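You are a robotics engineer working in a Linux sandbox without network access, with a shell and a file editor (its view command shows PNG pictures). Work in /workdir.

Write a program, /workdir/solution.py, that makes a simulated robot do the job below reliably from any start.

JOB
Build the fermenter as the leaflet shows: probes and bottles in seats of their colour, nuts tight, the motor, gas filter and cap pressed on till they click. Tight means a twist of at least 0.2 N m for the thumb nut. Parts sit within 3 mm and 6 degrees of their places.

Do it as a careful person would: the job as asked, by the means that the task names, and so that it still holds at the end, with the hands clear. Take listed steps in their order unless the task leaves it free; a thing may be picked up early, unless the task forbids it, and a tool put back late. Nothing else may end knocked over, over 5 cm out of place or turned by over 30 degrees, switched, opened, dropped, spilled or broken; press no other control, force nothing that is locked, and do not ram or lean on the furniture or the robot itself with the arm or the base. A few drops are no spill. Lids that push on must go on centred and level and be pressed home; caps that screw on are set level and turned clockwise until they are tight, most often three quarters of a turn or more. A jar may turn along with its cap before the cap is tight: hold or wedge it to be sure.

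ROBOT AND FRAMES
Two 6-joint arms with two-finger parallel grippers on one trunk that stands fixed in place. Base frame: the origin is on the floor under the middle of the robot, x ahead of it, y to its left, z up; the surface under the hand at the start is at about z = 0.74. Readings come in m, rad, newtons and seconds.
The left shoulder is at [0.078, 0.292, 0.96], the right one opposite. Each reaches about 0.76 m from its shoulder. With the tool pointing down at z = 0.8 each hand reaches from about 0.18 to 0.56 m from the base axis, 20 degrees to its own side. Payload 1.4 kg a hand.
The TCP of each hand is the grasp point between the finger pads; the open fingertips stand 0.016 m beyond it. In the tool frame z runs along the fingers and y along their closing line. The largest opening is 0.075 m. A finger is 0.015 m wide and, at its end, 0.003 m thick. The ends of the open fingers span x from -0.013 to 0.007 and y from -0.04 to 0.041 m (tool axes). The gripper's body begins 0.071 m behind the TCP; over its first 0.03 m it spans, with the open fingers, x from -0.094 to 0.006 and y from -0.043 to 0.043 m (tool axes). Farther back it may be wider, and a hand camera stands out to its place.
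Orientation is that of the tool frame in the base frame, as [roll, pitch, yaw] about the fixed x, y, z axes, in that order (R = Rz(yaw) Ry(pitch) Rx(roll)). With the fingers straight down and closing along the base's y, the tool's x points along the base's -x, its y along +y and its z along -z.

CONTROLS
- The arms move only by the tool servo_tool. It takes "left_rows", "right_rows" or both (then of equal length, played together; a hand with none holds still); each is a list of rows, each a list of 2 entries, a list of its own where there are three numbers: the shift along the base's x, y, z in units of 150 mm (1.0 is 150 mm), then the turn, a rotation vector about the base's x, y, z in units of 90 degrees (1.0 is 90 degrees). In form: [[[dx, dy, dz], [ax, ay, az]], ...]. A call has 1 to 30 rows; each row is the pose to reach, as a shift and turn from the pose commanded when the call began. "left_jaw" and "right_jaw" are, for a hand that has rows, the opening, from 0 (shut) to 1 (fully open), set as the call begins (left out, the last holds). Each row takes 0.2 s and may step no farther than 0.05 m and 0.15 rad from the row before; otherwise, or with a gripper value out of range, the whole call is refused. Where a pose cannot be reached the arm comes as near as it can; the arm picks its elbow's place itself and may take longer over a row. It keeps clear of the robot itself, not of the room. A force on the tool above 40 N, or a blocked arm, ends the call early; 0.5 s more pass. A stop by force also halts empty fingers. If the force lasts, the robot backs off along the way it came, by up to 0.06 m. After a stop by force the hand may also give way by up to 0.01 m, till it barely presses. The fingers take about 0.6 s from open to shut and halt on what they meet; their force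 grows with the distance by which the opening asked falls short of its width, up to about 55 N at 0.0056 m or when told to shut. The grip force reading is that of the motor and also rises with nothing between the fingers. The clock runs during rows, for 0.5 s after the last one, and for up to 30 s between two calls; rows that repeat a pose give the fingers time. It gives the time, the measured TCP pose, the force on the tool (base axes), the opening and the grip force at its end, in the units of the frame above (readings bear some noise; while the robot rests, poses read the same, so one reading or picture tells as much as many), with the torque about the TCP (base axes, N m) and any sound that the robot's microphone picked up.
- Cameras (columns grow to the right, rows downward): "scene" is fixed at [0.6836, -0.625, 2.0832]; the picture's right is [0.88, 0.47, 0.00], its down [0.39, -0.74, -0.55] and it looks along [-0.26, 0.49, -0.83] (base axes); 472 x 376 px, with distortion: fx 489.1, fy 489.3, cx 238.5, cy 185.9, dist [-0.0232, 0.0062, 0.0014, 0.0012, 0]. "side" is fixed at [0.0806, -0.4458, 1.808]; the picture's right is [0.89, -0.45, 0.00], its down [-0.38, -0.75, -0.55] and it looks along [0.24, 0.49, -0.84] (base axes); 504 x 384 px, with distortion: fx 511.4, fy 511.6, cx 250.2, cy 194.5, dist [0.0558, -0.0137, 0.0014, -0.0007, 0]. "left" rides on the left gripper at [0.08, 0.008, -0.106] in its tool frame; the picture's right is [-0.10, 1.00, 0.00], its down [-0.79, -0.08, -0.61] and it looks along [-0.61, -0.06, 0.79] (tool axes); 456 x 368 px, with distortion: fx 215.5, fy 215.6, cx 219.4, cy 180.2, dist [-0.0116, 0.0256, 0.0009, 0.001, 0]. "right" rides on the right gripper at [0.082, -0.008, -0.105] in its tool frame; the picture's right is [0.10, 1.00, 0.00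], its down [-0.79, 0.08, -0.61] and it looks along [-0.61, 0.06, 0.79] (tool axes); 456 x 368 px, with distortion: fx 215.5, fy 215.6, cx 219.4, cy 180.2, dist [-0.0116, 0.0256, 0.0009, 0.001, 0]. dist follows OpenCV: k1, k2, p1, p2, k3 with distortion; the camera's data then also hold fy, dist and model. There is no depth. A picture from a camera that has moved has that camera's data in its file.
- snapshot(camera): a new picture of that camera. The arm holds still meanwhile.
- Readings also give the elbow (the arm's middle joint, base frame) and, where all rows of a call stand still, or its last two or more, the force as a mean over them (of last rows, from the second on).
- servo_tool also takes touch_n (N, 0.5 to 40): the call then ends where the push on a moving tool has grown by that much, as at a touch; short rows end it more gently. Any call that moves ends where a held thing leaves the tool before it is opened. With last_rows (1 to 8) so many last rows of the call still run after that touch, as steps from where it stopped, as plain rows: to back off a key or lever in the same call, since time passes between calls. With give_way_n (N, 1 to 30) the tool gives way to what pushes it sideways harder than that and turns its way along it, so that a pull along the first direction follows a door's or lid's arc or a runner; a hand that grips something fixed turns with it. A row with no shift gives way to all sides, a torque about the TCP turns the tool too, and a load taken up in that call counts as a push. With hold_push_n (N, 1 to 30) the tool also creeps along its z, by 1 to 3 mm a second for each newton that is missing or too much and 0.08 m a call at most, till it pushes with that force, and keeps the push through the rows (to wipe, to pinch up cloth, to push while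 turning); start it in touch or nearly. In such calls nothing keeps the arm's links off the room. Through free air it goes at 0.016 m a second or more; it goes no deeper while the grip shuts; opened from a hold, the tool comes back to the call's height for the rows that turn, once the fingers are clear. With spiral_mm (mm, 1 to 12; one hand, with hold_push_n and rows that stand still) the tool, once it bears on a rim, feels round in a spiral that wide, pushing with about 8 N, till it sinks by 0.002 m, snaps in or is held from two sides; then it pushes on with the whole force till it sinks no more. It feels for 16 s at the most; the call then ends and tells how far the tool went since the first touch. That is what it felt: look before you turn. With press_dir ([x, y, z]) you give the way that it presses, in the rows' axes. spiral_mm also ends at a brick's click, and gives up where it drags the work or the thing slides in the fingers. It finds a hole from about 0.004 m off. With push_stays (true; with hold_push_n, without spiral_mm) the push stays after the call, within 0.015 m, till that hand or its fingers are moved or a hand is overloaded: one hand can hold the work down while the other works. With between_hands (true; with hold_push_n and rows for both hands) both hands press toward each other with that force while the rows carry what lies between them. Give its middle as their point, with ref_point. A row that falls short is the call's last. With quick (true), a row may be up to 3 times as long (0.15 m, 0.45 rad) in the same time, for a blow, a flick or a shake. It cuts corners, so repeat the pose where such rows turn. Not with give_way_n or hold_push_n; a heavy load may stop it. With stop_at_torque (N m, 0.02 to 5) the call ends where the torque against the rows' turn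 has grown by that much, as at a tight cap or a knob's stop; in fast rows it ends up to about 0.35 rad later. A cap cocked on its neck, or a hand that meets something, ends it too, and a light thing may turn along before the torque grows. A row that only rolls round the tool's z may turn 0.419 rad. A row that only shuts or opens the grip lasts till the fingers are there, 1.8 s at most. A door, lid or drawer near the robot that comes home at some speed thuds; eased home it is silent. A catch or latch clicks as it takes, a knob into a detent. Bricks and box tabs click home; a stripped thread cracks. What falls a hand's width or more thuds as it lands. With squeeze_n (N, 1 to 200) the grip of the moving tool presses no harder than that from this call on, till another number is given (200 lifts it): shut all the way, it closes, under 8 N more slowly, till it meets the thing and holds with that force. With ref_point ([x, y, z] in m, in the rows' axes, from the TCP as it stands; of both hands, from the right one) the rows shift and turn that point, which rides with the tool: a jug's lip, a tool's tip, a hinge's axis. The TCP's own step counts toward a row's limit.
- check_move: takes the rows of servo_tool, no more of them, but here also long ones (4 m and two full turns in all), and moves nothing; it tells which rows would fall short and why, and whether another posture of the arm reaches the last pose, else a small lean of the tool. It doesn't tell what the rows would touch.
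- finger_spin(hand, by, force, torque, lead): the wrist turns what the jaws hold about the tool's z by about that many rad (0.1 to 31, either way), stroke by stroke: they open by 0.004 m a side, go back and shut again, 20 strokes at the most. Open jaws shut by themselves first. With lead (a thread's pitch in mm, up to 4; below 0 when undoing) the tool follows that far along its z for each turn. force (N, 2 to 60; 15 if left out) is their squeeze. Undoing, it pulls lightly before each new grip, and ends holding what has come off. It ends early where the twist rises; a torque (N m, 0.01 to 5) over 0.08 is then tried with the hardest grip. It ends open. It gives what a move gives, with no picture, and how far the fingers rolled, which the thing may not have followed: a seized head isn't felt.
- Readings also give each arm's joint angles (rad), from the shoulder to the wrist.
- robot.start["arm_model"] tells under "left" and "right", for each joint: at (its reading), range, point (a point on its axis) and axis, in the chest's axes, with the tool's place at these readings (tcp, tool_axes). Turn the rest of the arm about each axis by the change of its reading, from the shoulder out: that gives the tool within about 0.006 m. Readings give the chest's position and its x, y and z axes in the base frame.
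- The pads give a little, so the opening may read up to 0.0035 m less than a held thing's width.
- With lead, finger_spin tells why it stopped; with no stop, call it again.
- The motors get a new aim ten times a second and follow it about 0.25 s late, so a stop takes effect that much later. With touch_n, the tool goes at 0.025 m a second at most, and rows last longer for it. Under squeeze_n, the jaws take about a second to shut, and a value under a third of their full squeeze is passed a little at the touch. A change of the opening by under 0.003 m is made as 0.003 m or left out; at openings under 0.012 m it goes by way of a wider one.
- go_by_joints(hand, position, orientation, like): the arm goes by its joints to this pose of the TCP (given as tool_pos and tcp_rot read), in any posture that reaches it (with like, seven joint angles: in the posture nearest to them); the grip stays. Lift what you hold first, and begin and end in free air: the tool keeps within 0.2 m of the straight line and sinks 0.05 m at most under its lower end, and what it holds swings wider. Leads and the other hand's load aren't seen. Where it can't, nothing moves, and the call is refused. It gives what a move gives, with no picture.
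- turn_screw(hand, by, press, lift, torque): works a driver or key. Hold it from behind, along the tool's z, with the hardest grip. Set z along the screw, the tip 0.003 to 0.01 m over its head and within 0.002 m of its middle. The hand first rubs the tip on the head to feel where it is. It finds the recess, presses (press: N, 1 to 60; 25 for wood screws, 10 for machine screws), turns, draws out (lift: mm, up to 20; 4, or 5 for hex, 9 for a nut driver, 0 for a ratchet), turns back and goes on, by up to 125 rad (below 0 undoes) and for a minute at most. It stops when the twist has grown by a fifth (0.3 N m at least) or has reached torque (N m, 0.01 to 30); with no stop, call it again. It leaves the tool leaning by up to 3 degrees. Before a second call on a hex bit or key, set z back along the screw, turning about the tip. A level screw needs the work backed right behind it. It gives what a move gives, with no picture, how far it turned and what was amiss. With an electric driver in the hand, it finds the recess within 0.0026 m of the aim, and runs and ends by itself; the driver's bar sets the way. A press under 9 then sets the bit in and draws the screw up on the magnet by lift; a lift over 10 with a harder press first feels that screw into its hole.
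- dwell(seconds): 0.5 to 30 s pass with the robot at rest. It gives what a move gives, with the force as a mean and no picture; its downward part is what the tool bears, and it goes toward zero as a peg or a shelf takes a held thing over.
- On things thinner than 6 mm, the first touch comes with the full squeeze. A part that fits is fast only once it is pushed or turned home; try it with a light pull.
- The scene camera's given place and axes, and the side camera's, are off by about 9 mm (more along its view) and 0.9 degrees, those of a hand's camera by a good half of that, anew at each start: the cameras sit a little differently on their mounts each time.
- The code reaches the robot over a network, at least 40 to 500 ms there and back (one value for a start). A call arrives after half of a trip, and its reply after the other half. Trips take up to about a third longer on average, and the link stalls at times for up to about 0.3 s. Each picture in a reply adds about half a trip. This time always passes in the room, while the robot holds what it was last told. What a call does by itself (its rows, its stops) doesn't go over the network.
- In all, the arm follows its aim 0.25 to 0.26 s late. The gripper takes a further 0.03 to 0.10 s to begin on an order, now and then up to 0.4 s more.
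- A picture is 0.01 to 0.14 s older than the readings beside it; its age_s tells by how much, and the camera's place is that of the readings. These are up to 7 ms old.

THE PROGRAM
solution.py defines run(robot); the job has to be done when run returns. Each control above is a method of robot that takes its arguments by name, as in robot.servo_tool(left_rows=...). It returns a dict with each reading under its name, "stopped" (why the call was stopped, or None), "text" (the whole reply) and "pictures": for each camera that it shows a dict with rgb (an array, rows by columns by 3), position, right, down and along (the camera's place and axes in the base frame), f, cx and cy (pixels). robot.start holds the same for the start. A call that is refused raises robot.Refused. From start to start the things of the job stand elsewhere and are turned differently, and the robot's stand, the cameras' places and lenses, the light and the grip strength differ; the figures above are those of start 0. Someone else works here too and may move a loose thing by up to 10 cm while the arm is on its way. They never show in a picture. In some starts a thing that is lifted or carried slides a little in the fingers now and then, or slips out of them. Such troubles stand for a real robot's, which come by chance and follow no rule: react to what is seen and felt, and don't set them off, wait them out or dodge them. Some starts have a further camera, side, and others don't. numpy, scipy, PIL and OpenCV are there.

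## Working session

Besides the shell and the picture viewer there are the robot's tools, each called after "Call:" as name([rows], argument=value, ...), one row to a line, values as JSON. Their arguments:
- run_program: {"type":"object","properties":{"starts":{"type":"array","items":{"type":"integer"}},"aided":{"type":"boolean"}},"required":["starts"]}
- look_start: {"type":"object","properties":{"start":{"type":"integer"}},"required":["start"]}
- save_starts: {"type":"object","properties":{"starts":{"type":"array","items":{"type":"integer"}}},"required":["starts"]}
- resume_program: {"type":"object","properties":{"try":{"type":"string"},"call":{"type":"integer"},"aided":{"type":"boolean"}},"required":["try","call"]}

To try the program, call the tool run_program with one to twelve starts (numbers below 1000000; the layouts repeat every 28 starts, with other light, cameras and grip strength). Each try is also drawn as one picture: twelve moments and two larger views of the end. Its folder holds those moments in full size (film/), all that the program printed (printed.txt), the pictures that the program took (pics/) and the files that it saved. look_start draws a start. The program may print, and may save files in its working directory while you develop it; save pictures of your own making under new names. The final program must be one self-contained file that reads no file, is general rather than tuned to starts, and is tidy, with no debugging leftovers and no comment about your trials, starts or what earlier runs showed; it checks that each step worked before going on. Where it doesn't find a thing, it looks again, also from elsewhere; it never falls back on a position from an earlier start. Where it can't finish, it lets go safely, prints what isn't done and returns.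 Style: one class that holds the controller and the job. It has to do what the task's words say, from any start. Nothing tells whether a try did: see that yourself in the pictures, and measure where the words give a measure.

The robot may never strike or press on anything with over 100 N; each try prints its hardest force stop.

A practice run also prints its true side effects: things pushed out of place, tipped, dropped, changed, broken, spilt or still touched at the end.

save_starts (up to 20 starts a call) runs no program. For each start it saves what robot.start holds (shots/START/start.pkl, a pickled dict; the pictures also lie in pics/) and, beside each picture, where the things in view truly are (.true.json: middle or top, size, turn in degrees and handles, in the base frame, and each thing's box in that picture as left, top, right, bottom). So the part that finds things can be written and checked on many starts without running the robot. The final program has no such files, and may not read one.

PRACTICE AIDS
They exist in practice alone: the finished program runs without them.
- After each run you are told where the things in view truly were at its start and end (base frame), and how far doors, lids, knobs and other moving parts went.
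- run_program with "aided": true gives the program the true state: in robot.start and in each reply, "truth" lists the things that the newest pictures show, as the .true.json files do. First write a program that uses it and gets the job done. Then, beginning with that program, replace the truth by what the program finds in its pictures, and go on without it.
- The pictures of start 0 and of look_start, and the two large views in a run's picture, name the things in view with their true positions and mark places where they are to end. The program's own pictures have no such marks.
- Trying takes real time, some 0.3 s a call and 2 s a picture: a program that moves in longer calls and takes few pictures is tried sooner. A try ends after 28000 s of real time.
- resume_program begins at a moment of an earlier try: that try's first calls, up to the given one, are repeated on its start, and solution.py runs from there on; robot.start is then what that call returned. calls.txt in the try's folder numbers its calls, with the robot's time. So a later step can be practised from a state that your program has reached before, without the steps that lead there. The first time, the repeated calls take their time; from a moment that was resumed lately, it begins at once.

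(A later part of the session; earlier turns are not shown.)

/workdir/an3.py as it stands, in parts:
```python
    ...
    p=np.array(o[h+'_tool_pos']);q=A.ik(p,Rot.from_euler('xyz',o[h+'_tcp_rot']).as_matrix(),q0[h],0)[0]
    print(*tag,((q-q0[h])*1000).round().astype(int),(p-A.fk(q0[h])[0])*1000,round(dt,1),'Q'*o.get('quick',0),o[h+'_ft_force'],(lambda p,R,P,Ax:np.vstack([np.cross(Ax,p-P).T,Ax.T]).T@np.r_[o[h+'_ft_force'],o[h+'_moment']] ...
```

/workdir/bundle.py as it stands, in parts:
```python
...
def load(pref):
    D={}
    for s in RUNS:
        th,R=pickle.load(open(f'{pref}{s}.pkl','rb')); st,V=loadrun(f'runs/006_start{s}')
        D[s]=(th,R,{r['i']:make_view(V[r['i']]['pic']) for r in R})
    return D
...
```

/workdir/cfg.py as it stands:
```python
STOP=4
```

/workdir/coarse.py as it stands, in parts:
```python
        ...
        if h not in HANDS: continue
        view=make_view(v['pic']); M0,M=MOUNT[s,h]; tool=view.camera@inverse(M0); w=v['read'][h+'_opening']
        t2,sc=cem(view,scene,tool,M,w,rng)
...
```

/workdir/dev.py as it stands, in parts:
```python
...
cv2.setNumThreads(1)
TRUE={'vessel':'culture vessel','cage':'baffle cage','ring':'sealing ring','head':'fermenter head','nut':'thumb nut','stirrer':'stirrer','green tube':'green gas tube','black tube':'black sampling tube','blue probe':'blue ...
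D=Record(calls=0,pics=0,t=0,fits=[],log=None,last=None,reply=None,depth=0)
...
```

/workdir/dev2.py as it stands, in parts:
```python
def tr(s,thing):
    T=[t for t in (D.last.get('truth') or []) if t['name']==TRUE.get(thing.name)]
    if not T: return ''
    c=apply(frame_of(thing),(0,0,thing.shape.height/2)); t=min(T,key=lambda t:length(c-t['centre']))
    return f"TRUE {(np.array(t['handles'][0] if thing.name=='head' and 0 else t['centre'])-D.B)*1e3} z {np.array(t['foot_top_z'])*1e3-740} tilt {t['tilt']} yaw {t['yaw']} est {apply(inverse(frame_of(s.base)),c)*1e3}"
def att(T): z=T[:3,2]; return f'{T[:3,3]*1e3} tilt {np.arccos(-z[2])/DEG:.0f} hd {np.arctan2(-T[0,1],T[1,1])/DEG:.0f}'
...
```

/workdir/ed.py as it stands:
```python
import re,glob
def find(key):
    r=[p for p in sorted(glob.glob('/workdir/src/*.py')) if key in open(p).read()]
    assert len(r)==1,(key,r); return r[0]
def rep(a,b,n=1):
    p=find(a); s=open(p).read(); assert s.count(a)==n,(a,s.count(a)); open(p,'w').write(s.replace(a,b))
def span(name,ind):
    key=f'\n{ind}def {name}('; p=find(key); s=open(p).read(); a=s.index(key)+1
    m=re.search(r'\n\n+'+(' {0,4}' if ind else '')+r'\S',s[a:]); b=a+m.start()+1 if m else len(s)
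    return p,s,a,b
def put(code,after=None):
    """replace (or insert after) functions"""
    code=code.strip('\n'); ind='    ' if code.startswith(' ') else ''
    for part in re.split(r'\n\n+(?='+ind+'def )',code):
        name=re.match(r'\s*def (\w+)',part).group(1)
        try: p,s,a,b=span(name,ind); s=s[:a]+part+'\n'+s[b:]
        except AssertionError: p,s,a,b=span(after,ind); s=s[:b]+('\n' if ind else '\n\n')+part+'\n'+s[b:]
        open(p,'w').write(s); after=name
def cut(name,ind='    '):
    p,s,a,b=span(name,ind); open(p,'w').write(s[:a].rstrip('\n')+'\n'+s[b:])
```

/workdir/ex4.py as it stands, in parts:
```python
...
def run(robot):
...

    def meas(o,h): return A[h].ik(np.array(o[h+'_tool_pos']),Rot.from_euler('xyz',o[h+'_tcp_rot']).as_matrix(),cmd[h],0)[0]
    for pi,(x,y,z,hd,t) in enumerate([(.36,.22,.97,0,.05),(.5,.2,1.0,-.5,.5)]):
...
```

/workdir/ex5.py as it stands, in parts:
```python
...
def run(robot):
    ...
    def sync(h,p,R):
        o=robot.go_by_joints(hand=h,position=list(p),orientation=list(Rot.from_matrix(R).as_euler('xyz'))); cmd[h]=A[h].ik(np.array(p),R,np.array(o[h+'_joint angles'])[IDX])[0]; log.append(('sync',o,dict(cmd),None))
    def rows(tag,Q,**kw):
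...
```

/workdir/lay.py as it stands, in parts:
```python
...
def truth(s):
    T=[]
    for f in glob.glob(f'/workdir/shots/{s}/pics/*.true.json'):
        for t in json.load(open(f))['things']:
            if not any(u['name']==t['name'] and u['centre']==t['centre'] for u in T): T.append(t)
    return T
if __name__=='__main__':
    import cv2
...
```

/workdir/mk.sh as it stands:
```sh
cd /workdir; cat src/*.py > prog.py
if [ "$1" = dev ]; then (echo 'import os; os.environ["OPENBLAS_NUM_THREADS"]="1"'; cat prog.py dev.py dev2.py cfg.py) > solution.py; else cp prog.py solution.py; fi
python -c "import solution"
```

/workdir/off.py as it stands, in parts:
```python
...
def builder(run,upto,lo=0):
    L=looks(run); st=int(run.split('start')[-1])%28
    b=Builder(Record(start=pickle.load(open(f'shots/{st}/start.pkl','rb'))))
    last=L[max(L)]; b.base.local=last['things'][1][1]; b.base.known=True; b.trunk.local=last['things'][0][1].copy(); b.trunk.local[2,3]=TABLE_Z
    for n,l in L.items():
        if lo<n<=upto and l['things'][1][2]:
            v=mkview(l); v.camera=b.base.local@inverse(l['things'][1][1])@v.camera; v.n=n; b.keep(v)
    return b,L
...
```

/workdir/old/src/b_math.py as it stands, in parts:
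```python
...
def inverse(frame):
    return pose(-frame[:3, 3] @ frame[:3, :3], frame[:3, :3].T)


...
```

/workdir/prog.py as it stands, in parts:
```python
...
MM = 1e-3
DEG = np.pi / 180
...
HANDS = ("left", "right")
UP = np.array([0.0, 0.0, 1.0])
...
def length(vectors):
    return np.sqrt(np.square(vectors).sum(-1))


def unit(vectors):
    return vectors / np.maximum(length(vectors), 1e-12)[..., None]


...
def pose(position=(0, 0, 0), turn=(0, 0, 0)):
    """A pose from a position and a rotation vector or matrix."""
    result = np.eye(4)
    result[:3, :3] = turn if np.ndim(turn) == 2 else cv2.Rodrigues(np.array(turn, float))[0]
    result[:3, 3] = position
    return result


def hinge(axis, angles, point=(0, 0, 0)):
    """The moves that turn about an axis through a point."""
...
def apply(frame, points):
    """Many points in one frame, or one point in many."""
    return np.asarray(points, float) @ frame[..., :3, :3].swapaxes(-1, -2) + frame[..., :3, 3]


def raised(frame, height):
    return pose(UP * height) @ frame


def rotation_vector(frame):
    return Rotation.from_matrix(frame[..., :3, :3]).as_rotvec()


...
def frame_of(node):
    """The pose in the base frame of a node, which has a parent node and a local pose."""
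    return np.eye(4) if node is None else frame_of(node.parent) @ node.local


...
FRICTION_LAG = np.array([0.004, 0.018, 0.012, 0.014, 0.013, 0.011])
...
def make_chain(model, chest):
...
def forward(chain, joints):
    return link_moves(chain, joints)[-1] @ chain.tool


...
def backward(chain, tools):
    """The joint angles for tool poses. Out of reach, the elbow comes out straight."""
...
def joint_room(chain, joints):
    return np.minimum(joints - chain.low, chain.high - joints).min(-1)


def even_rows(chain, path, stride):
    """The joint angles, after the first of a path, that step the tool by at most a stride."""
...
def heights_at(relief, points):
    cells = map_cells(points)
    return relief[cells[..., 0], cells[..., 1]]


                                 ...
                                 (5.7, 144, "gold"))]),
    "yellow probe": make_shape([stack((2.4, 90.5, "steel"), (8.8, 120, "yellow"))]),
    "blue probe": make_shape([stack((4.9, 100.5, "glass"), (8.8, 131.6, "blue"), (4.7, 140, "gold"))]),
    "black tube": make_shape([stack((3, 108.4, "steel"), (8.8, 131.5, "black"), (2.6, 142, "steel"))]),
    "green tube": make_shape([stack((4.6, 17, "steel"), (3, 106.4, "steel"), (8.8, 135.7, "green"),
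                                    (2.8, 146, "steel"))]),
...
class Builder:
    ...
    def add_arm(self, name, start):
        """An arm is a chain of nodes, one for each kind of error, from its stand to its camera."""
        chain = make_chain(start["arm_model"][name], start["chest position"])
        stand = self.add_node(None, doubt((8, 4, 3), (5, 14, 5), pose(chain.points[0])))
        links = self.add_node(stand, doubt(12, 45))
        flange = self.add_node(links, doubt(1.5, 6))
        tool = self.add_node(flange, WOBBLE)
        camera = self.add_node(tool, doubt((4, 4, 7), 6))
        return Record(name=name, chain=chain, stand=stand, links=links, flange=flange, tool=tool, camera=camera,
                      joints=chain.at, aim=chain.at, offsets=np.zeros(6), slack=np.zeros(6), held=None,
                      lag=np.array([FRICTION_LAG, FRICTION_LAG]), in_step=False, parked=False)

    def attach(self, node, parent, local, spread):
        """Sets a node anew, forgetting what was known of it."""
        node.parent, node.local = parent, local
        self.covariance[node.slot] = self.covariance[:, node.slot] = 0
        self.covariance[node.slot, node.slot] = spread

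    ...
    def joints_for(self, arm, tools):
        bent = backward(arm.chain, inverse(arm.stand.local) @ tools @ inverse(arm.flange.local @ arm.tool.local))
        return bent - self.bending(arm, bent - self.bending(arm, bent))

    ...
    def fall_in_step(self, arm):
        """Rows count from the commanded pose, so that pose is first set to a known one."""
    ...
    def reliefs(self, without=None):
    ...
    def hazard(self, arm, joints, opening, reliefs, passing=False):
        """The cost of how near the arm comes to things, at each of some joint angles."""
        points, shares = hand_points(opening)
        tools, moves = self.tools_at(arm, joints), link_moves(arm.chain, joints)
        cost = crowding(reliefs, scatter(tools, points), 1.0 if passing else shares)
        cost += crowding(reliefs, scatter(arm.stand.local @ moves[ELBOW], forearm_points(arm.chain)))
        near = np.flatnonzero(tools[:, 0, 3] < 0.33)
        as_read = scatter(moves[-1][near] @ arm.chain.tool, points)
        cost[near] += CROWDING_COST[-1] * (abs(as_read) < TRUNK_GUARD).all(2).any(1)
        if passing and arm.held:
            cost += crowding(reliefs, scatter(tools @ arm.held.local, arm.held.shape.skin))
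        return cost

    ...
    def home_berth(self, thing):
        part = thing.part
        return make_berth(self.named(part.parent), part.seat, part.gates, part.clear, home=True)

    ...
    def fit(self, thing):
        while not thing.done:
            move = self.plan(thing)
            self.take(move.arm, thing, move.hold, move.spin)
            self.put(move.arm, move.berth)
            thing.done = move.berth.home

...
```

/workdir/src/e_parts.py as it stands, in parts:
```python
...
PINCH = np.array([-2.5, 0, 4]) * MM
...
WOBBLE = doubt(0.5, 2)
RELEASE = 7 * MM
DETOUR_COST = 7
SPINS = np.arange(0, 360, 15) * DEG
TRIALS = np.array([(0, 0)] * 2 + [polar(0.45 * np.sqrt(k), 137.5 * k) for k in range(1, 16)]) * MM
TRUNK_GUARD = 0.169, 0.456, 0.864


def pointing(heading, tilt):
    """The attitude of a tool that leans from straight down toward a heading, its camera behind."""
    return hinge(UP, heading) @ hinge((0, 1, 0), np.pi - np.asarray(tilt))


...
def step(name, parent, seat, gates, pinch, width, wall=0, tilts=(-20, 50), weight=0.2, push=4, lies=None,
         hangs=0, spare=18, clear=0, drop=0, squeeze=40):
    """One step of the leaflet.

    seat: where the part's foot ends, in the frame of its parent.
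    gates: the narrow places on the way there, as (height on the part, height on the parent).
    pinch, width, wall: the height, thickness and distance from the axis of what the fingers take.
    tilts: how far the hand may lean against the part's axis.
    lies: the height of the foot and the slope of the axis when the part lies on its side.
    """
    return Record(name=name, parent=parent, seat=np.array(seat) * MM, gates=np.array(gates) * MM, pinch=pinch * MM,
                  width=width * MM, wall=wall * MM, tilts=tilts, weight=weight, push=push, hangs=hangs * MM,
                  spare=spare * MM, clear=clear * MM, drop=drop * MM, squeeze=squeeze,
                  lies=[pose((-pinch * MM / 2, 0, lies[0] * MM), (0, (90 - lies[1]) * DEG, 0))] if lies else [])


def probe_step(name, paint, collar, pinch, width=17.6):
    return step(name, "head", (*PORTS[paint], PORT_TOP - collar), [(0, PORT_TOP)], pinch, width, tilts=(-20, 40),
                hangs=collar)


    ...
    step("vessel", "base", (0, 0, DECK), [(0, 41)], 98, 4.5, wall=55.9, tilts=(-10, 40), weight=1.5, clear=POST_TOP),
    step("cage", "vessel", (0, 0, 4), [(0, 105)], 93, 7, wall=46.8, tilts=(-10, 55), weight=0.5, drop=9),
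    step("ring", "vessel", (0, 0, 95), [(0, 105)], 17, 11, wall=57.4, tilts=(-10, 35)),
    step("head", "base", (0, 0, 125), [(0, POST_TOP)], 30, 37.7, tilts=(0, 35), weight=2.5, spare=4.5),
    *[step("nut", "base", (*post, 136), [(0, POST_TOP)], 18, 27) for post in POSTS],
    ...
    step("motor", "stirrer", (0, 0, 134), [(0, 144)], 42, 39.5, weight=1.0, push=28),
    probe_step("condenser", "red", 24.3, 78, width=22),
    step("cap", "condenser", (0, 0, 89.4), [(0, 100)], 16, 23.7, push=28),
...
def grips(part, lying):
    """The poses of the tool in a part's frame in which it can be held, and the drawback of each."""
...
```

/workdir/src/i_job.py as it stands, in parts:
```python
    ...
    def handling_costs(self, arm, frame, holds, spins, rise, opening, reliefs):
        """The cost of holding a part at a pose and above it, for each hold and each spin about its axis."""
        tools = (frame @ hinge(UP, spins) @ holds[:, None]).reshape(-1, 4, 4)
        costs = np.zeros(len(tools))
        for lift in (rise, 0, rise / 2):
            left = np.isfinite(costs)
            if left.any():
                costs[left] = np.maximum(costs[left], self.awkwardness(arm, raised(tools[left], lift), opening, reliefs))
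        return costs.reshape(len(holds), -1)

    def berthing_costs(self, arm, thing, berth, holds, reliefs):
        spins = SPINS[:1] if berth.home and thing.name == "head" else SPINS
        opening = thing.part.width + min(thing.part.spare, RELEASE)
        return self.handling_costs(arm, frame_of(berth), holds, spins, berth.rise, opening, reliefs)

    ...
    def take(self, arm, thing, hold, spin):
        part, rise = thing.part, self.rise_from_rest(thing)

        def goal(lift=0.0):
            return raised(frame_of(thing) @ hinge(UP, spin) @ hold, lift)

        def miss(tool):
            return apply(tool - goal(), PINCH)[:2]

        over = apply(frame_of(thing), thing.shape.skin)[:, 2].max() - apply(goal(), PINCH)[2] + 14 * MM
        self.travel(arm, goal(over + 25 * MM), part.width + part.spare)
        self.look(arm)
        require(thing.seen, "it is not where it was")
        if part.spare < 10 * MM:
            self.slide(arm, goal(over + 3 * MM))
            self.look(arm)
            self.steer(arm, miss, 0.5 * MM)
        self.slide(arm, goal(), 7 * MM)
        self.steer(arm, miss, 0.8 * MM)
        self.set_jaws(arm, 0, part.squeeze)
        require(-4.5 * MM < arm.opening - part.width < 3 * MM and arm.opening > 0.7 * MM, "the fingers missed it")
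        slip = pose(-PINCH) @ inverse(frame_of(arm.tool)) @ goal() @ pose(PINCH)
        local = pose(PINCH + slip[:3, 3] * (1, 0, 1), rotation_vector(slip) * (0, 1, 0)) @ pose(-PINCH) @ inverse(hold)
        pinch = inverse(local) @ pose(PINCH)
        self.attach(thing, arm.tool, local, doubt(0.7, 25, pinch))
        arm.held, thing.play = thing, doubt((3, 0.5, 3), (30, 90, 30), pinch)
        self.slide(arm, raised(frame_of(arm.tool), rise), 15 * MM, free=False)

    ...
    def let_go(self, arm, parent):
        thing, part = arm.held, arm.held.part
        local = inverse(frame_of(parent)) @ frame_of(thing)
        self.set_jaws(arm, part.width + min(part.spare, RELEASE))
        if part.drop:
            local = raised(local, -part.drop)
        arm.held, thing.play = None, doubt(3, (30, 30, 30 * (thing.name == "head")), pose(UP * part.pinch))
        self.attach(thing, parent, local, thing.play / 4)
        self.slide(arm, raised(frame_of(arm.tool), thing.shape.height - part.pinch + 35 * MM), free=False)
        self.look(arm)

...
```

Call:
run_program(starts=[27,3], aided=true)

```text
start 27: the program ran to its end; ended at 85 s after 34 calls; force stops 0; side effects: none; picture: runs/014_start27/film.png
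truly, at the start (base frame, m): culture vessel middle [0.474, 0.375, 0.792], turned 167.0 degrees; baffle cage middle [0.458, 0.646, 0.784], turned 73.0 degrees; sealing ring middle [0.285, 0.407, 0.748], turned -105.0 degrees; fermenter head middle [0.244, 0.606, 0.755], turned 104.0 degrees; stirrer middle [0.499, -0.052, 0.812], turned -142.0 degrees; blue acidity probe middle [0.431, -0.188, 0.83], turned -90.0 degrees; yellow temperature probe middle [0.431, -0.098, 0.83], turned -90.0 degrees; black sampling tube middle [0.431, -0.278, 0.823], turned -90.0 degrees; green gas tube middle [0.431, -0.143, 0.827], turned -90.0 degrees; red condenser middle [0.431, -0.233, 0.886], turned -90.0 degrees; acid bottle middle [0.3, -0.106, 0.778], turned -97.0 degrees; alkali bottle middle [0.226, -0.327, 0.778], turned 76.0 degrees; inoculum vial middle [0.323, -0.277, 0.772], turned -83.0 degrees; thumb nut middle [0.334, -0.048, 0.749], turned 143.0 degrees; thumb nut middle [0.176, 0.092, 0.749], turned -102.0 degrees; thumb nut middle [0.235, -0.091, 0.749], turned 170.0 degrees
truly, at the end (base frame, m): culture vessel middle [0.474, 0.375, 0.792], turned 167.0 degrees; baffle cage middle [0.458, 0.646, 0.784], turned 73.0 degrees; sealing ring middle [0.285, 0.407, 0.748], turned -105.0 degrees; fermenter head middle [0.244, 0.606, 0.755], turned 104.0 degrees; stirrer middle [0.499, -0.052, 0.812], turned -142.0 degrees; blue acidity probe middle [0.431, -0.188, 0.83], turned -90.0 degrees; yellow temperature probe middle [0.431, -0.098, 0.83], turned -90.0 degrees; black sampling tube middle [0.431, -0.278, 0.823], turned -90.0 degrees; green gas tube middle [0.431, -0.143, 0.827], turned -90.0 degrees; red condenser middle [0.431, -0.233, 0.886], turned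 -90.0 degrees; acid bottle middle [0.3, -0.106, 0.778], turned -97.0 degrees; alkali bottle middle [0.226, -0.327, 0.778], turned 76.0 degrees; inoculum vial middle [0.323, -0.277, 0.772], turned -83.0 degrees; thumb nut middle [0.334, -0.048, 0.749], turned 143.0 degrees; thumb nut middle [0.176, 0.092, 0.749], turned -102.0 degrees; thumb nut middle [0.235, -0.091, 0.749], turned 170.0 degrees
name,lambda s,*a,**k:g(old,s,*a,**k))
                                                 ~^^^^^^^^^^^^^^
  File "solution.py", line 1509, in _
    D.w=[]; r=old(s,thing,*a,**k); c=apply(frame_of(thing),(0,0,thing.shape.height/2))
              ~~~^^^^^^^^^^^^^^^^
  File "solution.py", line 1190, in locate
    for parent, frame, spread in self.candidates(thing):
                                 ~~~~~~~~~~~~~~~^^^^^^^
  File "solution.py", line 1174, in candidates
    yield self.rack, frame_of(self.rack) @ berth.seat, doubt((1, 1, 0.3), (15, 15, 0), pose(UP * part.hangs))
                                           ^^^^^^^^^^
AttributeError: 'types.SimpleNamespace' object has no attribute 'seat'

start 3: the program ran to its end; ended at 77 s after 34 calls; force stops 0; side effects: none; picture: runs/014_start3/film.png
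truly, at the start (base frame, m): culture vessel middle [0.451, 0.312, 0.792], turned -94.0 degrees; baffle cage middle [0.654, 0.393, 0.784], turned 46.0 degrees; sealing ring middle [0.251, 0.277, 0.748], turned -91.0 degrees; fermenter head middle [0.342, 0.495, 0.755], turned -155.0 degrees; stirrer middle [0.531, -0.095, 0.812], turned -7.0 degrees; blue acidity probe middle [0.481, -0.288, 0.83], turned -90.0 degrees; yellow temperature probe middle [0.481, -0.198, 0.83], turned -90.0 degrees; black sampling tube middle [0.481, -0.378, 0.823], turned -90.0 degrees; green gas tube middle [0.481, -0.243, 0.827], turned -90.0 degrees; red condenser middle [0.481, -0.333, 0.886], turned -90.0 degrees; acid bottle middle [0.345, -0.217, 0.778], turned -15.0 degrees; alkali bottle middle [0.588, -0.374, 0.778], turned 67.0 degrees; inoculum vial middle [0.528, -0.011, 0.772], turned -175.0 degrees; thumb nut middle [0.311, -0.375, 0.749], turned 180.0 degrees; thumb nut middle [0.214, 0.047, 0.749], turned -164.0 degrees; thumb nut middle [0.237, -0.067, 0.749], turned 0.0 degrees
truly, at the end (base frame, m): culture vessel middle [0.451, 0.312, 0.792], turned -94.0 degrees; baffle cage middle [0.654, 0.393, 0.784], turned 46.0 degrees; sealing ring middle [0.251, 0.277, 0.748], turned -91.0 degrees; fermenter head middle [0.342, 0.495, 0.755], turned -155.0 degrees; stirrer middle [0.531, -0.095, 0.812], turned -7.0 degrees; blue acidity probe middle [0.481, -0.288, 0.83], turned -90.0 degrees; yellow temperature probe middle [0.481, -0.198, 0.83], turned -90.0 degrees; black sampling tube middle [0.481, -0.378, 0.823], turned -90.0 degrees; green gas tube middle [0.481, -0.243, 0.827], turned -90.0 degrees; red condenser middle [0.481, -0.333, 0.886], turned -90.0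 degrees; acid bottle middle [0.345, -0.217, 0.778], turned -15.0 degrees; alkali bottle middle [0.588, -0.374, 0.778], turned 67.0 degrees; inoculum vial middle [0.528, -0.011, 0.772], turned -175.0 degrees; thumb nut middle [0.311, -0.375, 0.749], turned 180.0 degrees; thumb nut middle [0.214, 0.047, 0.749], turned -164.0 degrees; thumb nut middle [0.237, -0.067, 0.749], turned 0.0 degrees
name,lambda s,*a,**k:g(old,s,*a,**k))
                                                 ~^^^^^^^^^^^^^^
  File "solution.py", line 1509, in _
    D.w=[]; r=old(s,thing,*a,**k); c=apply(frame_of(thing),(0,0,thing.shape.height/2))
              ~~~^^^^^^^^^^^^^^^^
  File "solution.py", line 1190, in locate
    for parent, frame, spread in self.candidates(thing):
                                 ~~~~~~~~~~~~~~~^^^^^^^
  File "solution.py", line 1174, in candidates
    yield self.rack, frame_of(self.rack) @ berth.seat, doubt((1, 1, 0.3), (15, 15, 0), pose(UP * part.hangs))
                                           ^^^^^^^^^^
AttributeError: 'types.SimpleNamespace' object has no attribute 'seat'
```

```bash
cd /workdir; sed -n '/left off/,$p' runs/014_start27/log.txt | cut -c1-190
```

```text
(no output)
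```

```bash
cd /workdir; python - <<'E'
from ed import *
rep("yield self.rack, frame_of(self.rack) @ berth.seat, ","yield self.rack, frame_of(berth), ")
E
cat > fake.py <<'E'
"""offline planner smoke test: fake.py 'range(28)'"""
import os; os.environ["OPENBLAS_NUM_THREADS"]="1"
import sys,pickle,time,traceback
from prog import *
from lay import truth
np.set_printoptions(precision=1,suppress=True,linewidth=200)
TRUE={'vessel':'culture vessel','cage':'baffle cage','ring':'sealing ring','head':'fermenter head','nut':'thumb nut','stirrer':'stirrer','green tube':'green gas tube','black tube':'black sampling tube','blue probe':'blue acidity probe','yellow probe':'yellow temperature probe','motor':'stirrer motor','condenser':'red condenser','filter':'gas filter','acid bottle':'acid bottle','alkali bottle':'alkali bottle','vial':'inoculum vial'}
class Fake:
    class Refused(Exception): pass
    def __init__(s,st):
        s.start=pickle.load(open(f'shots/{st}/start.pkl','rb')); s.ch={h:make_chain(s.start['arm_model'][h],s.start['chest position']) for h in HANDS}
        s.q={h:s.ch[h].at.copy() for h in HANDS}; s.aim=dict(s.q); s.op={h:.075 for h in HANDS}; s.t=0; s.n=0; s.m=0
    def reply(s):
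        o=dict(stopped=None,text='click',time_s=s.t); s.n+=1
        for h in HANDS:
            T=forward(s.ch[h],s.q[h]); o.update({h+'_tool_pos':T[:3,3],h+'_tcp_rot':Rotation.from_matrix(T[:3,:3]).as_euler('xyz'),h+'_joint angles':np.insert(s.q[h],2,0),h+'_opening':s.op[h],h+'_ft_force':[0,0,0],h+'_moment':[0,0,0]})
        return o
    def go_by_joints(s,hand,position,orientation,like=None):
        s.aim[hand]=backward(s.ch[hand],pose(position,Rotation.from_euler('xyz',orientation).as_matrix())); return s.reply()
    def servo_tool(s,**k):
        for h in HANDS:
            if h+'_rows' in k:
                T0=P=forward(s.ch[h],s.aim[h]); assert 1<=len(k[h+'_rows'])<=30
                for d,w in k[h+'_rows']:
                    T=pose(T0[:3,3]+np.array(d)*.15,pose(turn=np.array(w)*np.pi/2)[:3,:3]@T0[:3,:3]); S=inverse(P)@T; P=T; m=3 if k.get('quick') else 1
                    assert length(S[:3,3])<=.05*m and length(rotation_vector(S))<=.15*m
                    s.aim[h]=backward(s.ch[h],T); s.q[h]=np.clip(s.q[h],s.aim[h]-FRICTION_LAG,s.aim[h]+FRICTION_LAG); s.t+=.2
                if h+'_jaw' in k: s.op[h]=k[h+'_jaw']*.075 or s.width
        s.t+=.8; return s.reply()
class B(Builder):
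    pics=0; worst=0
    def look(s,arm,*a,**k):
        s.pics+=1
        for t in s.things: t.seen=True; t.missed=False
    def bias(s,arm,joints,*a,**k): return 0*joints
    def press(s,*a): return True
    def tighten(s,thing): s.note+=s.tight_note(thing)
    def tight_note(s,thing):
        if not hasattr(s,'plan_stroke'): return ''
        m=s.plan_stroke(thing); return f'T{m.arm.name[0]}{m.angle/DEG:.0f}'
    def glide(s,arm,path,stride,opening=None,*a,**k):
        if stride>.03:
            h=s.hazard(arm,even_rows(arm.chain,[arm.joints,*path],.01),max(arm.opening,opening or 0),s.reliefs(),True).max()
            if h>=20: s.note+=f'!{h:.0f}'
        return super().glide(arm,path,stride,opening,*a,**k)
    def plan(s,thing,*a):
        s.robot.width=thing.part.width; s.note+=' '+thing.name[:3]; m=super().plan(thing,*a); s.note+=f"{m.arm.name[0].upper()}{np.arccos(-m.hold[2,2])/DEG:.0f}:{m.cost:.0f}{'' if m.berth.home else '>'}"; return m
def setup(st):
    b=B(Fake(st)); b.note=''; T=truth(st); B0=np.array([t for t in T if 'yellow' in t['name']][0]['centre'])+(-.10025,.24835,-.09)
    b.base.local=pose(B0); b.attach(b.rack,b.base,pose((.10025,-.24835,0)),0); b.attach(b.leaflet,b.base,pose((.245,.07 if st!=3 and max(t['centre'][0]-B0[0] for t in T if t['centre'][1]>B0[1])<.2 else 0,0)),0)
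    b.base.known=b.rack.known=b.leaflet.known=True
    for p in sorted(b.parts,key=lambda p:p.name in('motor','cap','filter')):
        t=next((t for t in T if t['name']==TRUE.get(p.name)),None)
        if t:
            T.remove(t); F=pose((*t['centre'][:2],t['foot_top_z'][0]))
            if p.name=='head': F=F@hinge(UP,(t['yaw']+90)*DEG)@pose((-.0136,0,0))
            if t['tilt']>45: F=F@hinge(UP,1.)@p.part.lies[0]
        else:
            R=b.reliefs()[...,-1]
            while 1:
                F=pose(B0+b.random.uniform((-.17,-.5,0),(.2,.1,0)))
                if heights_at(R,F[:3,3]+np.array([[.015,0,0],[-.015,0,0],[0,.015,0],[0,-.015,0]])).max()<.741: break
        par=b.rack if F[2,3]>.75 and F[2,2]>.9 else b.base; b.attach(p,par,inverse(frame_of(par))@F,0); p.known=True
    return b
if __name__=='__main__':
  for st in eval(sys.argv[1]):
    b=setup(st); t0=time.time()
    for p in b.parts:
        try: b.fit(p)
        except RuntimeError as e:
            b.note+=f' FAIL({e})'; h=b.home_berth(p); b.attach(p,h.parent,h.local,0); p.done=True
            for a in b.arms: a.held=None
    print(st,frame_of(b.base)[:2,3]*1e3,f'{b.robot.t:.0f}s {b.robot.n}c {b.pics}p cpu{time.time()-t0:.0f}',b.note,flush=True)
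E
./mk.sh dev; python fake.py "[27,7,11]"
```

```text
27 [330.8 150.3] 694s 299c 87p cpu17  vesL10:0 cag FAIL(no arm can take it) rinL10:3 heaL5:0 nutL10:2 nut FAIL(no arm can take it) nutL20:3 stiL30:2 greL40:9!500 blaR40:8 bluR15:14> bluL40:5!500 yelR35:4 motL10:0 con FAIL(no arm can take it) capL15:2 filL5:2 aciL5:0 alkR5:0 viaR5:4
7 [430.8 200.3] 543s 244c 67p cpu13  vesL15:0 cag FAIL(no arm can take it) rinL10:3 heaL15:0 nutL10:1 nut FAIL(no arm can take it) nutR25:3 stiL20:0 gre FAIL(no arm can take it) bla FAIL(no arm can take it) blu FAIL(no arm can take it) yelL40:6!500 motL25:1 con FAIL(no arm can take it) capL30:4 filL40:9 aciL45:6 alkR30:3!1000 viaL5:1
11 [430.8   0.3] 723s 311c 92p cpu15  vesL20:1 cag FAIL(no arm can take it) rinL10:3 heaL15:1 nutL25:2 nutR20:2 nutR5:1 stiR30:2 greR35:7 blaR40:10!500 bluR35:9!500 yelR35:3 motL20:1 conR25:21 capR40:7!500 filL45:9 aciL45:5 alkR50:8 viaR10:1
```

```bash
cd /workdir; python - <<'E'
from ed import *
put('''
    def ladder(self, arm, tool):
        """Joint angles that lift the tool straight up in steps, leaning it outward where reach runs short."""
        foot = apply(tool @ arm.held.local, (0, 0, 0)) if arm.held else tool[:3, 3]
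        across = unit(np.cross(UP, foot - arm.chain.points[0]))
        leaning = hinge(across, -np.arange(0, 60, 2) * DEG, foot) @ tool
        rungs, lean = [self.joints_for(arm, tool)], 0
        for lift in np.arange(RUNG, 1.25 - tool[2, 3], RUNG):
            joints = self.joints_for(arm, raised(leaning[lean:], lift))
            within = np.flatnonzero(joint_room(arm.chain, joints) > 0.04)
            if not len(within):
                break
            rungs.append(joints[within[0]])
            lean += within[0]
        return np.array(rungs)

    def cross(self, arm, goal, opening=None):
        if not arm.in_step:
            self.fall_in_step(arm)
        start, reliefs, width = frame_of(arm.tool), self.reliefs(), max(arm.opening, opening or 0)
        up, down = self.ladder(arm, start), self.ladder(arm, goal)
        climbs = [np.cumsum(self.hazard(arm, rungs, width, reliefs, True) + 0.02) for rungs in (up, down)]
        routes = {}
        for height in np.arange(min(start[2, 3], goal[2, 3]), 1.25, RUNG):
            i, j = (int(np.clip(round((height - tool[2, 3]) / RUNG), 0, len(rungs) - 1))
                    for tool, rungs in ((start, up), (goal, down)))
            hazard = self.hazard(arm, even_rows(arm.chain, [up[i], down[j]], 12 * MM), width, reliefs, True)
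            routes[i, j] = climbs[0][i] + 2 * hazard.sum() + climbs[1][j]
            if not hazard.any():
                break
        i, j = min(routes, key=routes.get)
        if opening is not None and opening > arm.opening + 3 * MM and climbs[0][0] > 1 and i > 0:
            self.glide(arm, up[1:i + 1], 35 * MM)
            i = 0
        self.glide(arm, [*up[1:i + 1], *down[j::-1]], 35 * MM, opening)
''','park')
rep("RELEASE = 7 * MM","RUNG = 30 * MM")
rep("drop=0, squeeze=40):","drop=0, squeeze=40, release=7):")
rep("squeeze=squeeze,","squeeze=squeeze, release=release * MM,")
rep("weight=0.5, drop=9)","weight=0.5, drop=12, release=3.5)")
rep("spare=4.5)","spare=4.5, release=4.5)")
rep("thing.part.width + min(thing.part.spare, RELEASE)","thing.part.width + thing.part.release")
rep("part.width + min(part.spare, RELEASE)","part.width + part.release")
rep("return self.handling_costs(arm, frame_of(berth), holds, spins, berth.rise, opening, reliefs)","drop = thing.part.drop * berth.home\n        return self.handling_costs(arm, raised(frame_of(berth), 2 * drop), holds, spins, berth.rise - 2 * drop, opening, reliefs)")
rep('probe_step("condenser", "red", 24.3, 78, width=22)','probe_step("condenser", "red", 24.3, 103, width=11.8)')
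E
./mk.sh dev; cat > t.py <<'E'
from fake import *
for st in (27,7):
    b=setup(st); p=b.parts[5]; F=frame_of(p); print(F[:3,3]); holds,_=grips(p.part,False); R=b.reliefs(p)
    for a in b.arms:
        for op in (.045,.035):
            c=b.handling_costs(a,F,holds,SPINS,.04,op,R); print(a.name,op,c.min(1),SPINS[c.argmin(1)]/DEG)
        h=b.home_berth(p); print(b.berthing_costs(a,p,h,holds,R).min(1))
E
python t.py
```

```text
[0.2 0.1 0.7]
left 0.045 [inf inf inf inf inf inf inf inf inf inf inf inf inf inf inf] [0. 0. 0. 0. 0. 0. 0. 0. 0. 0. 0. 0. 0. 0. 0.]
left 0.035 [inf inf inf inf inf inf inf inf inf inf inf inf inf inf inf] [0. 0. 0. 0. 0. 0. 0. 0. 0. 0. 0. 0. 0. 0. 0.]
[1.1 1.  1.  1.  1.  1.  1.  1.  1.  1.  1.  1.  1.  1.  1.1]
right 0.045 [inf inf inf inf inf inf inf inf inf inf inf inf inf inf inf] [0. 0. 0. 0. 0. 0. 0. 0. 0. 0. 0. 0. 0. 0. 0.]
right 0.035 [inf inf inf inf inf inf inf inf inf inf inf inf inf inf inf] [0. 0. 0. 0. 0. 0. 0. 0. 0. 0. 0. 0. 0. 0. 0.]
[inf inf inf inf inf inf inf inf inf inf inf  1.  1.  1.  1.]
[ 0.6 -0.1  0.7]
left 0.045 [inf inf inf inf inf inf inf inf inf inf inf inf inf inf inf] [0. 0. 0. 0. 0. 0. 0. 0. 0. 0. 0. 0. 0. 0. 0.]
left 0.035 [inf inf inf inf inf inf inf inf inf inf inf inf inf inf inf] [0. 0. 0. 0. 0. 0. 0. 0. 0. 0. 0. 0. 0. 0. 0.]
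[1.3 1.1 1.  1.  1.  1.  1.  1.  1.  1.  1.  1.  1.  1.  1. ]
right 0.045 [inf inf inf inf inf inf inf inf inf inf inf inf inf inf inf] [0. 0. 0. 0. 0. 0. 0. 0. 0. 0. 0. 0. 0. 0. 0.]
right 0.035 [inf inf inf inf inf inf inf inf inf inf inf inf inf inf inf] [0. 0. 0. 0. 0. 0. 0. 0. 0. 0. 0. 0. 0. 0. 0.]
[inf inf inf inf inf inf inf inf inf inf inf inf inf inf inf]
```

```bash
cd /workdir; python - <<'E'
from ed import *
put('''
def lifted(tools, height):
    """Tool poses higher up; close to the trunk, which overhangs the table, also farther out."""
    tools = raised(tools, height)
    tools[..., 0, 3] += np.clip(0.205 - tools[..., 0, 3], 0, 0.6 * height)
    return tools
''','pointing')
rep("raised(tools[left], lift)","lifted(tools[left], lift)")
rep("return raised(frame_of(thing) @ hinge(UP, spin) @ hold, lift)","return lifted(frame_of(thing) @ hinge(UP, spin) @ hold, lift)")
rep("raised(frame_of(arm.tool), rise), 15","lifted(frame_of(arm.tool), rise), 15")
rep("TRUNK_GUARD = 0.169, 0.456, 0.864","TRUNK_MIDDLE, TRUNK_GUARD = (0, 0, 0.828), (0.168, 0.455, 0.035)")
rep("(abs(as_read) < TRUNK_GUARD)","(abs(as_read - TRUNK_MIDDLE) < TRUNK_GUARD)")
E
./mk.sh dev; (python fake.py "range(0,14)" > v/f1.txt & python fake.py "range(14,28)" > v/f2.txt; wait); cat v/f1.txt v/f2.txt | sed 's/FAIL(no arm can take it)/FAIL/g; s/ [a-z]*[LR][0-9]*:[0-5] / /g; s/ [a-z]*[LR][0-9]*:[0-5] / /g'
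```

```text
0 [380.8 200.3] 888s 379c 112p cpu16  heaL0:1 nutR20:3!1000 greL40:25 blaR30:39> blaL40:28 bluR20:15> bluL40:6 conR20:13> aciL45:6 viaL5:1
1 [380.8 150.3] 762s 331c 97p cpu16  heaL5:0 stiL20:0 gre FAIL blaR40:9 bluR40:26 conR20:14> conL40:7 alkR30:3 viaR10:2
2 [430.8  50.3] 717s 313c 92p cpu16  heaL10:0 nut FAIL greR40:24 blaR40:10 bluR35:25 conR40:7 capL35:7 filL35:8 viaR5:3
3 [380.8  50.3] 777s 341c 101p cpu20  heaL5:0 stiR30:2 greR35:7 blaR35:8 bluR35:25 capR25:7 filR5:9> viaR35:4
4 [380.8 100.3] 774s 327c 101p cpu20  heaL5:0 stiL30:2 greR40:24 blaR35:8 bluR35:25 conR35:11 aciR5:7> viaR10:2
5 [330.8  50.3] 710s 302c 97p cpu15  heaL5:0 nutR15:4!500 greR25:5 blaR15:6 bluR20:22 capL20:2 filL35:7 viaR15:4
6 [330.8  50.3] 775s 332c 97p cpu18  rinL5:3!500 nutR5:1 blaR15:6 bluR20:22 capL20:2 filL35:7 aciR25:10 viaR15:3
7 [430.8 200.3] 643s 290c 82p cpu16  cagL55:6 nut FAIL gre FAIL bla FAIL blu FAIL yelL40:6 conR30:15> conL40:6 filL40:9 aciL45:6 viaL5:1
8 [330.8 100.3] 785s 335c 96p cpu23  rinL5:3!500 nut FAIL greR35:6 blaR35:7 bluR35:25 capL20:2 filR10:10> aciL40:29 viaR15:3
9 [380.8 100.3] 722s 314c 97p cpu15  heaL5:0 stiL35:3 greR40:24 blaR35:8 bluR35:25 conR35:11 aciL45:6 viaR30:6
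10 [380.8  50.3] 744s 323c 97p cpu14  heaL5:0 stiR30:2 greR35:7 blaR35:8 bluR35:25 capL25:3 filL35:9 viaR10:2
11 [430.8   0.3] 735s 328c 97p cpu15  heaL15:1 stiR30:2 greR35:7 blaR40:10 bluR35:9 capR40:7 filL45:9 alkR50:8 viaR10:1
12 [380.8 200.3] 883s 379c 112p cpu20  heaL5:0 stiL15:0 greL40:25 blaR30:39> blaL40:28 bluR20:15> bluL40:6 conR20:13> aciL5:0 viaR10:2
13 [380.8 100.3] 740s 314c 101p cpu19  heaL10:0 nutR5:2!500 greR40:24 blaR35:8 bluR35:25 conR35:11 aciR10:7> viaR35:5
14 [330.8 100.3] 745s 323c 97p cpu14  heaL5:0 stiL20:0 greR35:6 blaR30:7 bluR35:25 conR35:6 capR35:7 aciL40:6 viaL10:2
15 [330.8   0.3] 688s 297c 90p cpu16  rinL5:3!500 nut FAIL sti FAIL bluR15:6 capR15:2 filR15:12> viaR10:2
16 [430.8 150.3] 648s 272c 85p cpu22  heaL5:0 nut FAIL gre FAIL blaR40:25 blu FAIL con FAIL filR5:10> aciR15:8> viaR10:3
17 [430.8 100.3] 634s 278c 81p cpu16  heaL0:0 sti FAIL gre FAIL blaR40:14 bluR40:26 con FAIL filL45:16 viaL5:1
18 [330.8 200.3] 766s 337c 97p cpu18  heaL5:0 nut FAIL nutL0:9 greL35:8 blaR40:9 conR15:11> aciL5:0 viaL10:2
19 [330.8   0.3] 754s 324c 96p cpu20  heaL5:0 nut FAIL greR20:4 bluR15:6 capR20:2 filR0:11> viaR10:2
20 [380.8 100.3] 783s 330c 101p cpu21  heaL5:0 nutR40:7 greR40:24 blaR35:8 bluR35:25 conR35:11 aciR15:8> viaL5:1
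21 [430.8  50.3] 781s 342c 101p cpu21  heaL15:1 stiR35:4 greR40:24 blaR40:10 bluR35:25 conR40:7 capL35:7 filL35:8 aciR5:7> viaR10:2
22 [380.8 100.3] 720s 313c 97p cpu16  heaL5:0 stiR40:4 greR40:24 blaR35:8 bluR35:25 conR35:11 alkR20:2 viaR10:2
23 [380.8  50.3] 777s 334c 101p cpu19  heaL5:0 stiR25:2 greR35:7 blaR35:8 bluR35:25 capL25:3 filL35:9 aciR35:12> viaR10:2
24 [430.8  50.3] 714s 313c 92p cpu15  heaL10:0 nut FAIL greR40:24 blaR40:10 bluR35:25 conR40:7 capL35:7 filL35:7 alkR50:11 viaR35:4
25 [380.8  50.3] 783s 342c 101p cpu19  heaL5:0 nutR20:6 greR35:7 blaR35:8 bluR35:25 capL25:2 filL35:9 aciR15:8> viaR10:2
26 [380.8 150.3] 739s 328c 97p cpu17  heaL10:0 stiR40:4 gre FAIL blaR40:9 bluR40:26 conR20:14> conL40:7 filL35:8 viaR10:2
27 [330.8 150.3] 774s 335c 97p cpu19  heaL5:0 nut FAIL greL40:9 blaR40:8 bluR15:14> conR40:12 alkR5:0 viaR5:4
```

```bash
cd /workdir; cat > t.py <<'E'
from fake import *
for st in range(28):
    b=setup(st)
    for p in b.parts:
        if p.name not in('nut','stirrer','vial','acid bottle','alkali bottle'): continue
        for q in b.parts: q.known=q.name not in('motor','cap','filter','vessel','cage','ring','head') and (p.name=='nut' or q.name!='nut')
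        F=frame_of(p); holds,dr=grips(p.part,F[2,2]<.7); R=b.reliefs(p)
        c=min((dr[:,None]+b.handling_costs(a,F,holds,SPINS,.04,p.part.width+.018,R)).min() for a in b.arms)
        if c<10: continue
        out=[]
        for roll in (0,10,20,30,45):
            best=(np.inf,)
            ch=list(itertools.product(range(-50,71,5),{roll,-roll}))
            H=np.array([pose((0,0,p.part.pinch))@hinge((1,0,0),r*DEG)@pointing(0,t*DEG)@pose(-PINCH) for t,r in ch])
            for a in b.arms:
                sp=np.arange(0,360,7.5)*DEG; C=b.handling_costs(a,raised(F,.013*np.sin(roll*DEG)),H,sp,.03,p.part.width+.010,R); i,j=np.unravel_index(C.argmin(),C.shape)
                best=min(best,(round(C.min(),1),a.name[0],ch[i],int(sp[j]/DEG),int(np.isfinite(C).sum())))
            out.append(' '.join(map(str,best)))
        print(st,p.name,F[:2,3]*1e3,p.local[:2,3]*1e3,round(c),'|',' | '.join(out),flush=True)
E
python t.py
```

```text
Traceback (most recent call last):
  File "/workdir/t.py", line 19, in <module>
    print(st,p.name,F[:2,3]*1e3,p.local[:2,3]*1e3,round(c),'|',' | '.join(out),flush=True)
                                                  ~~~~~^^^
OverflowError: cannot convert float infinity to integer
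```

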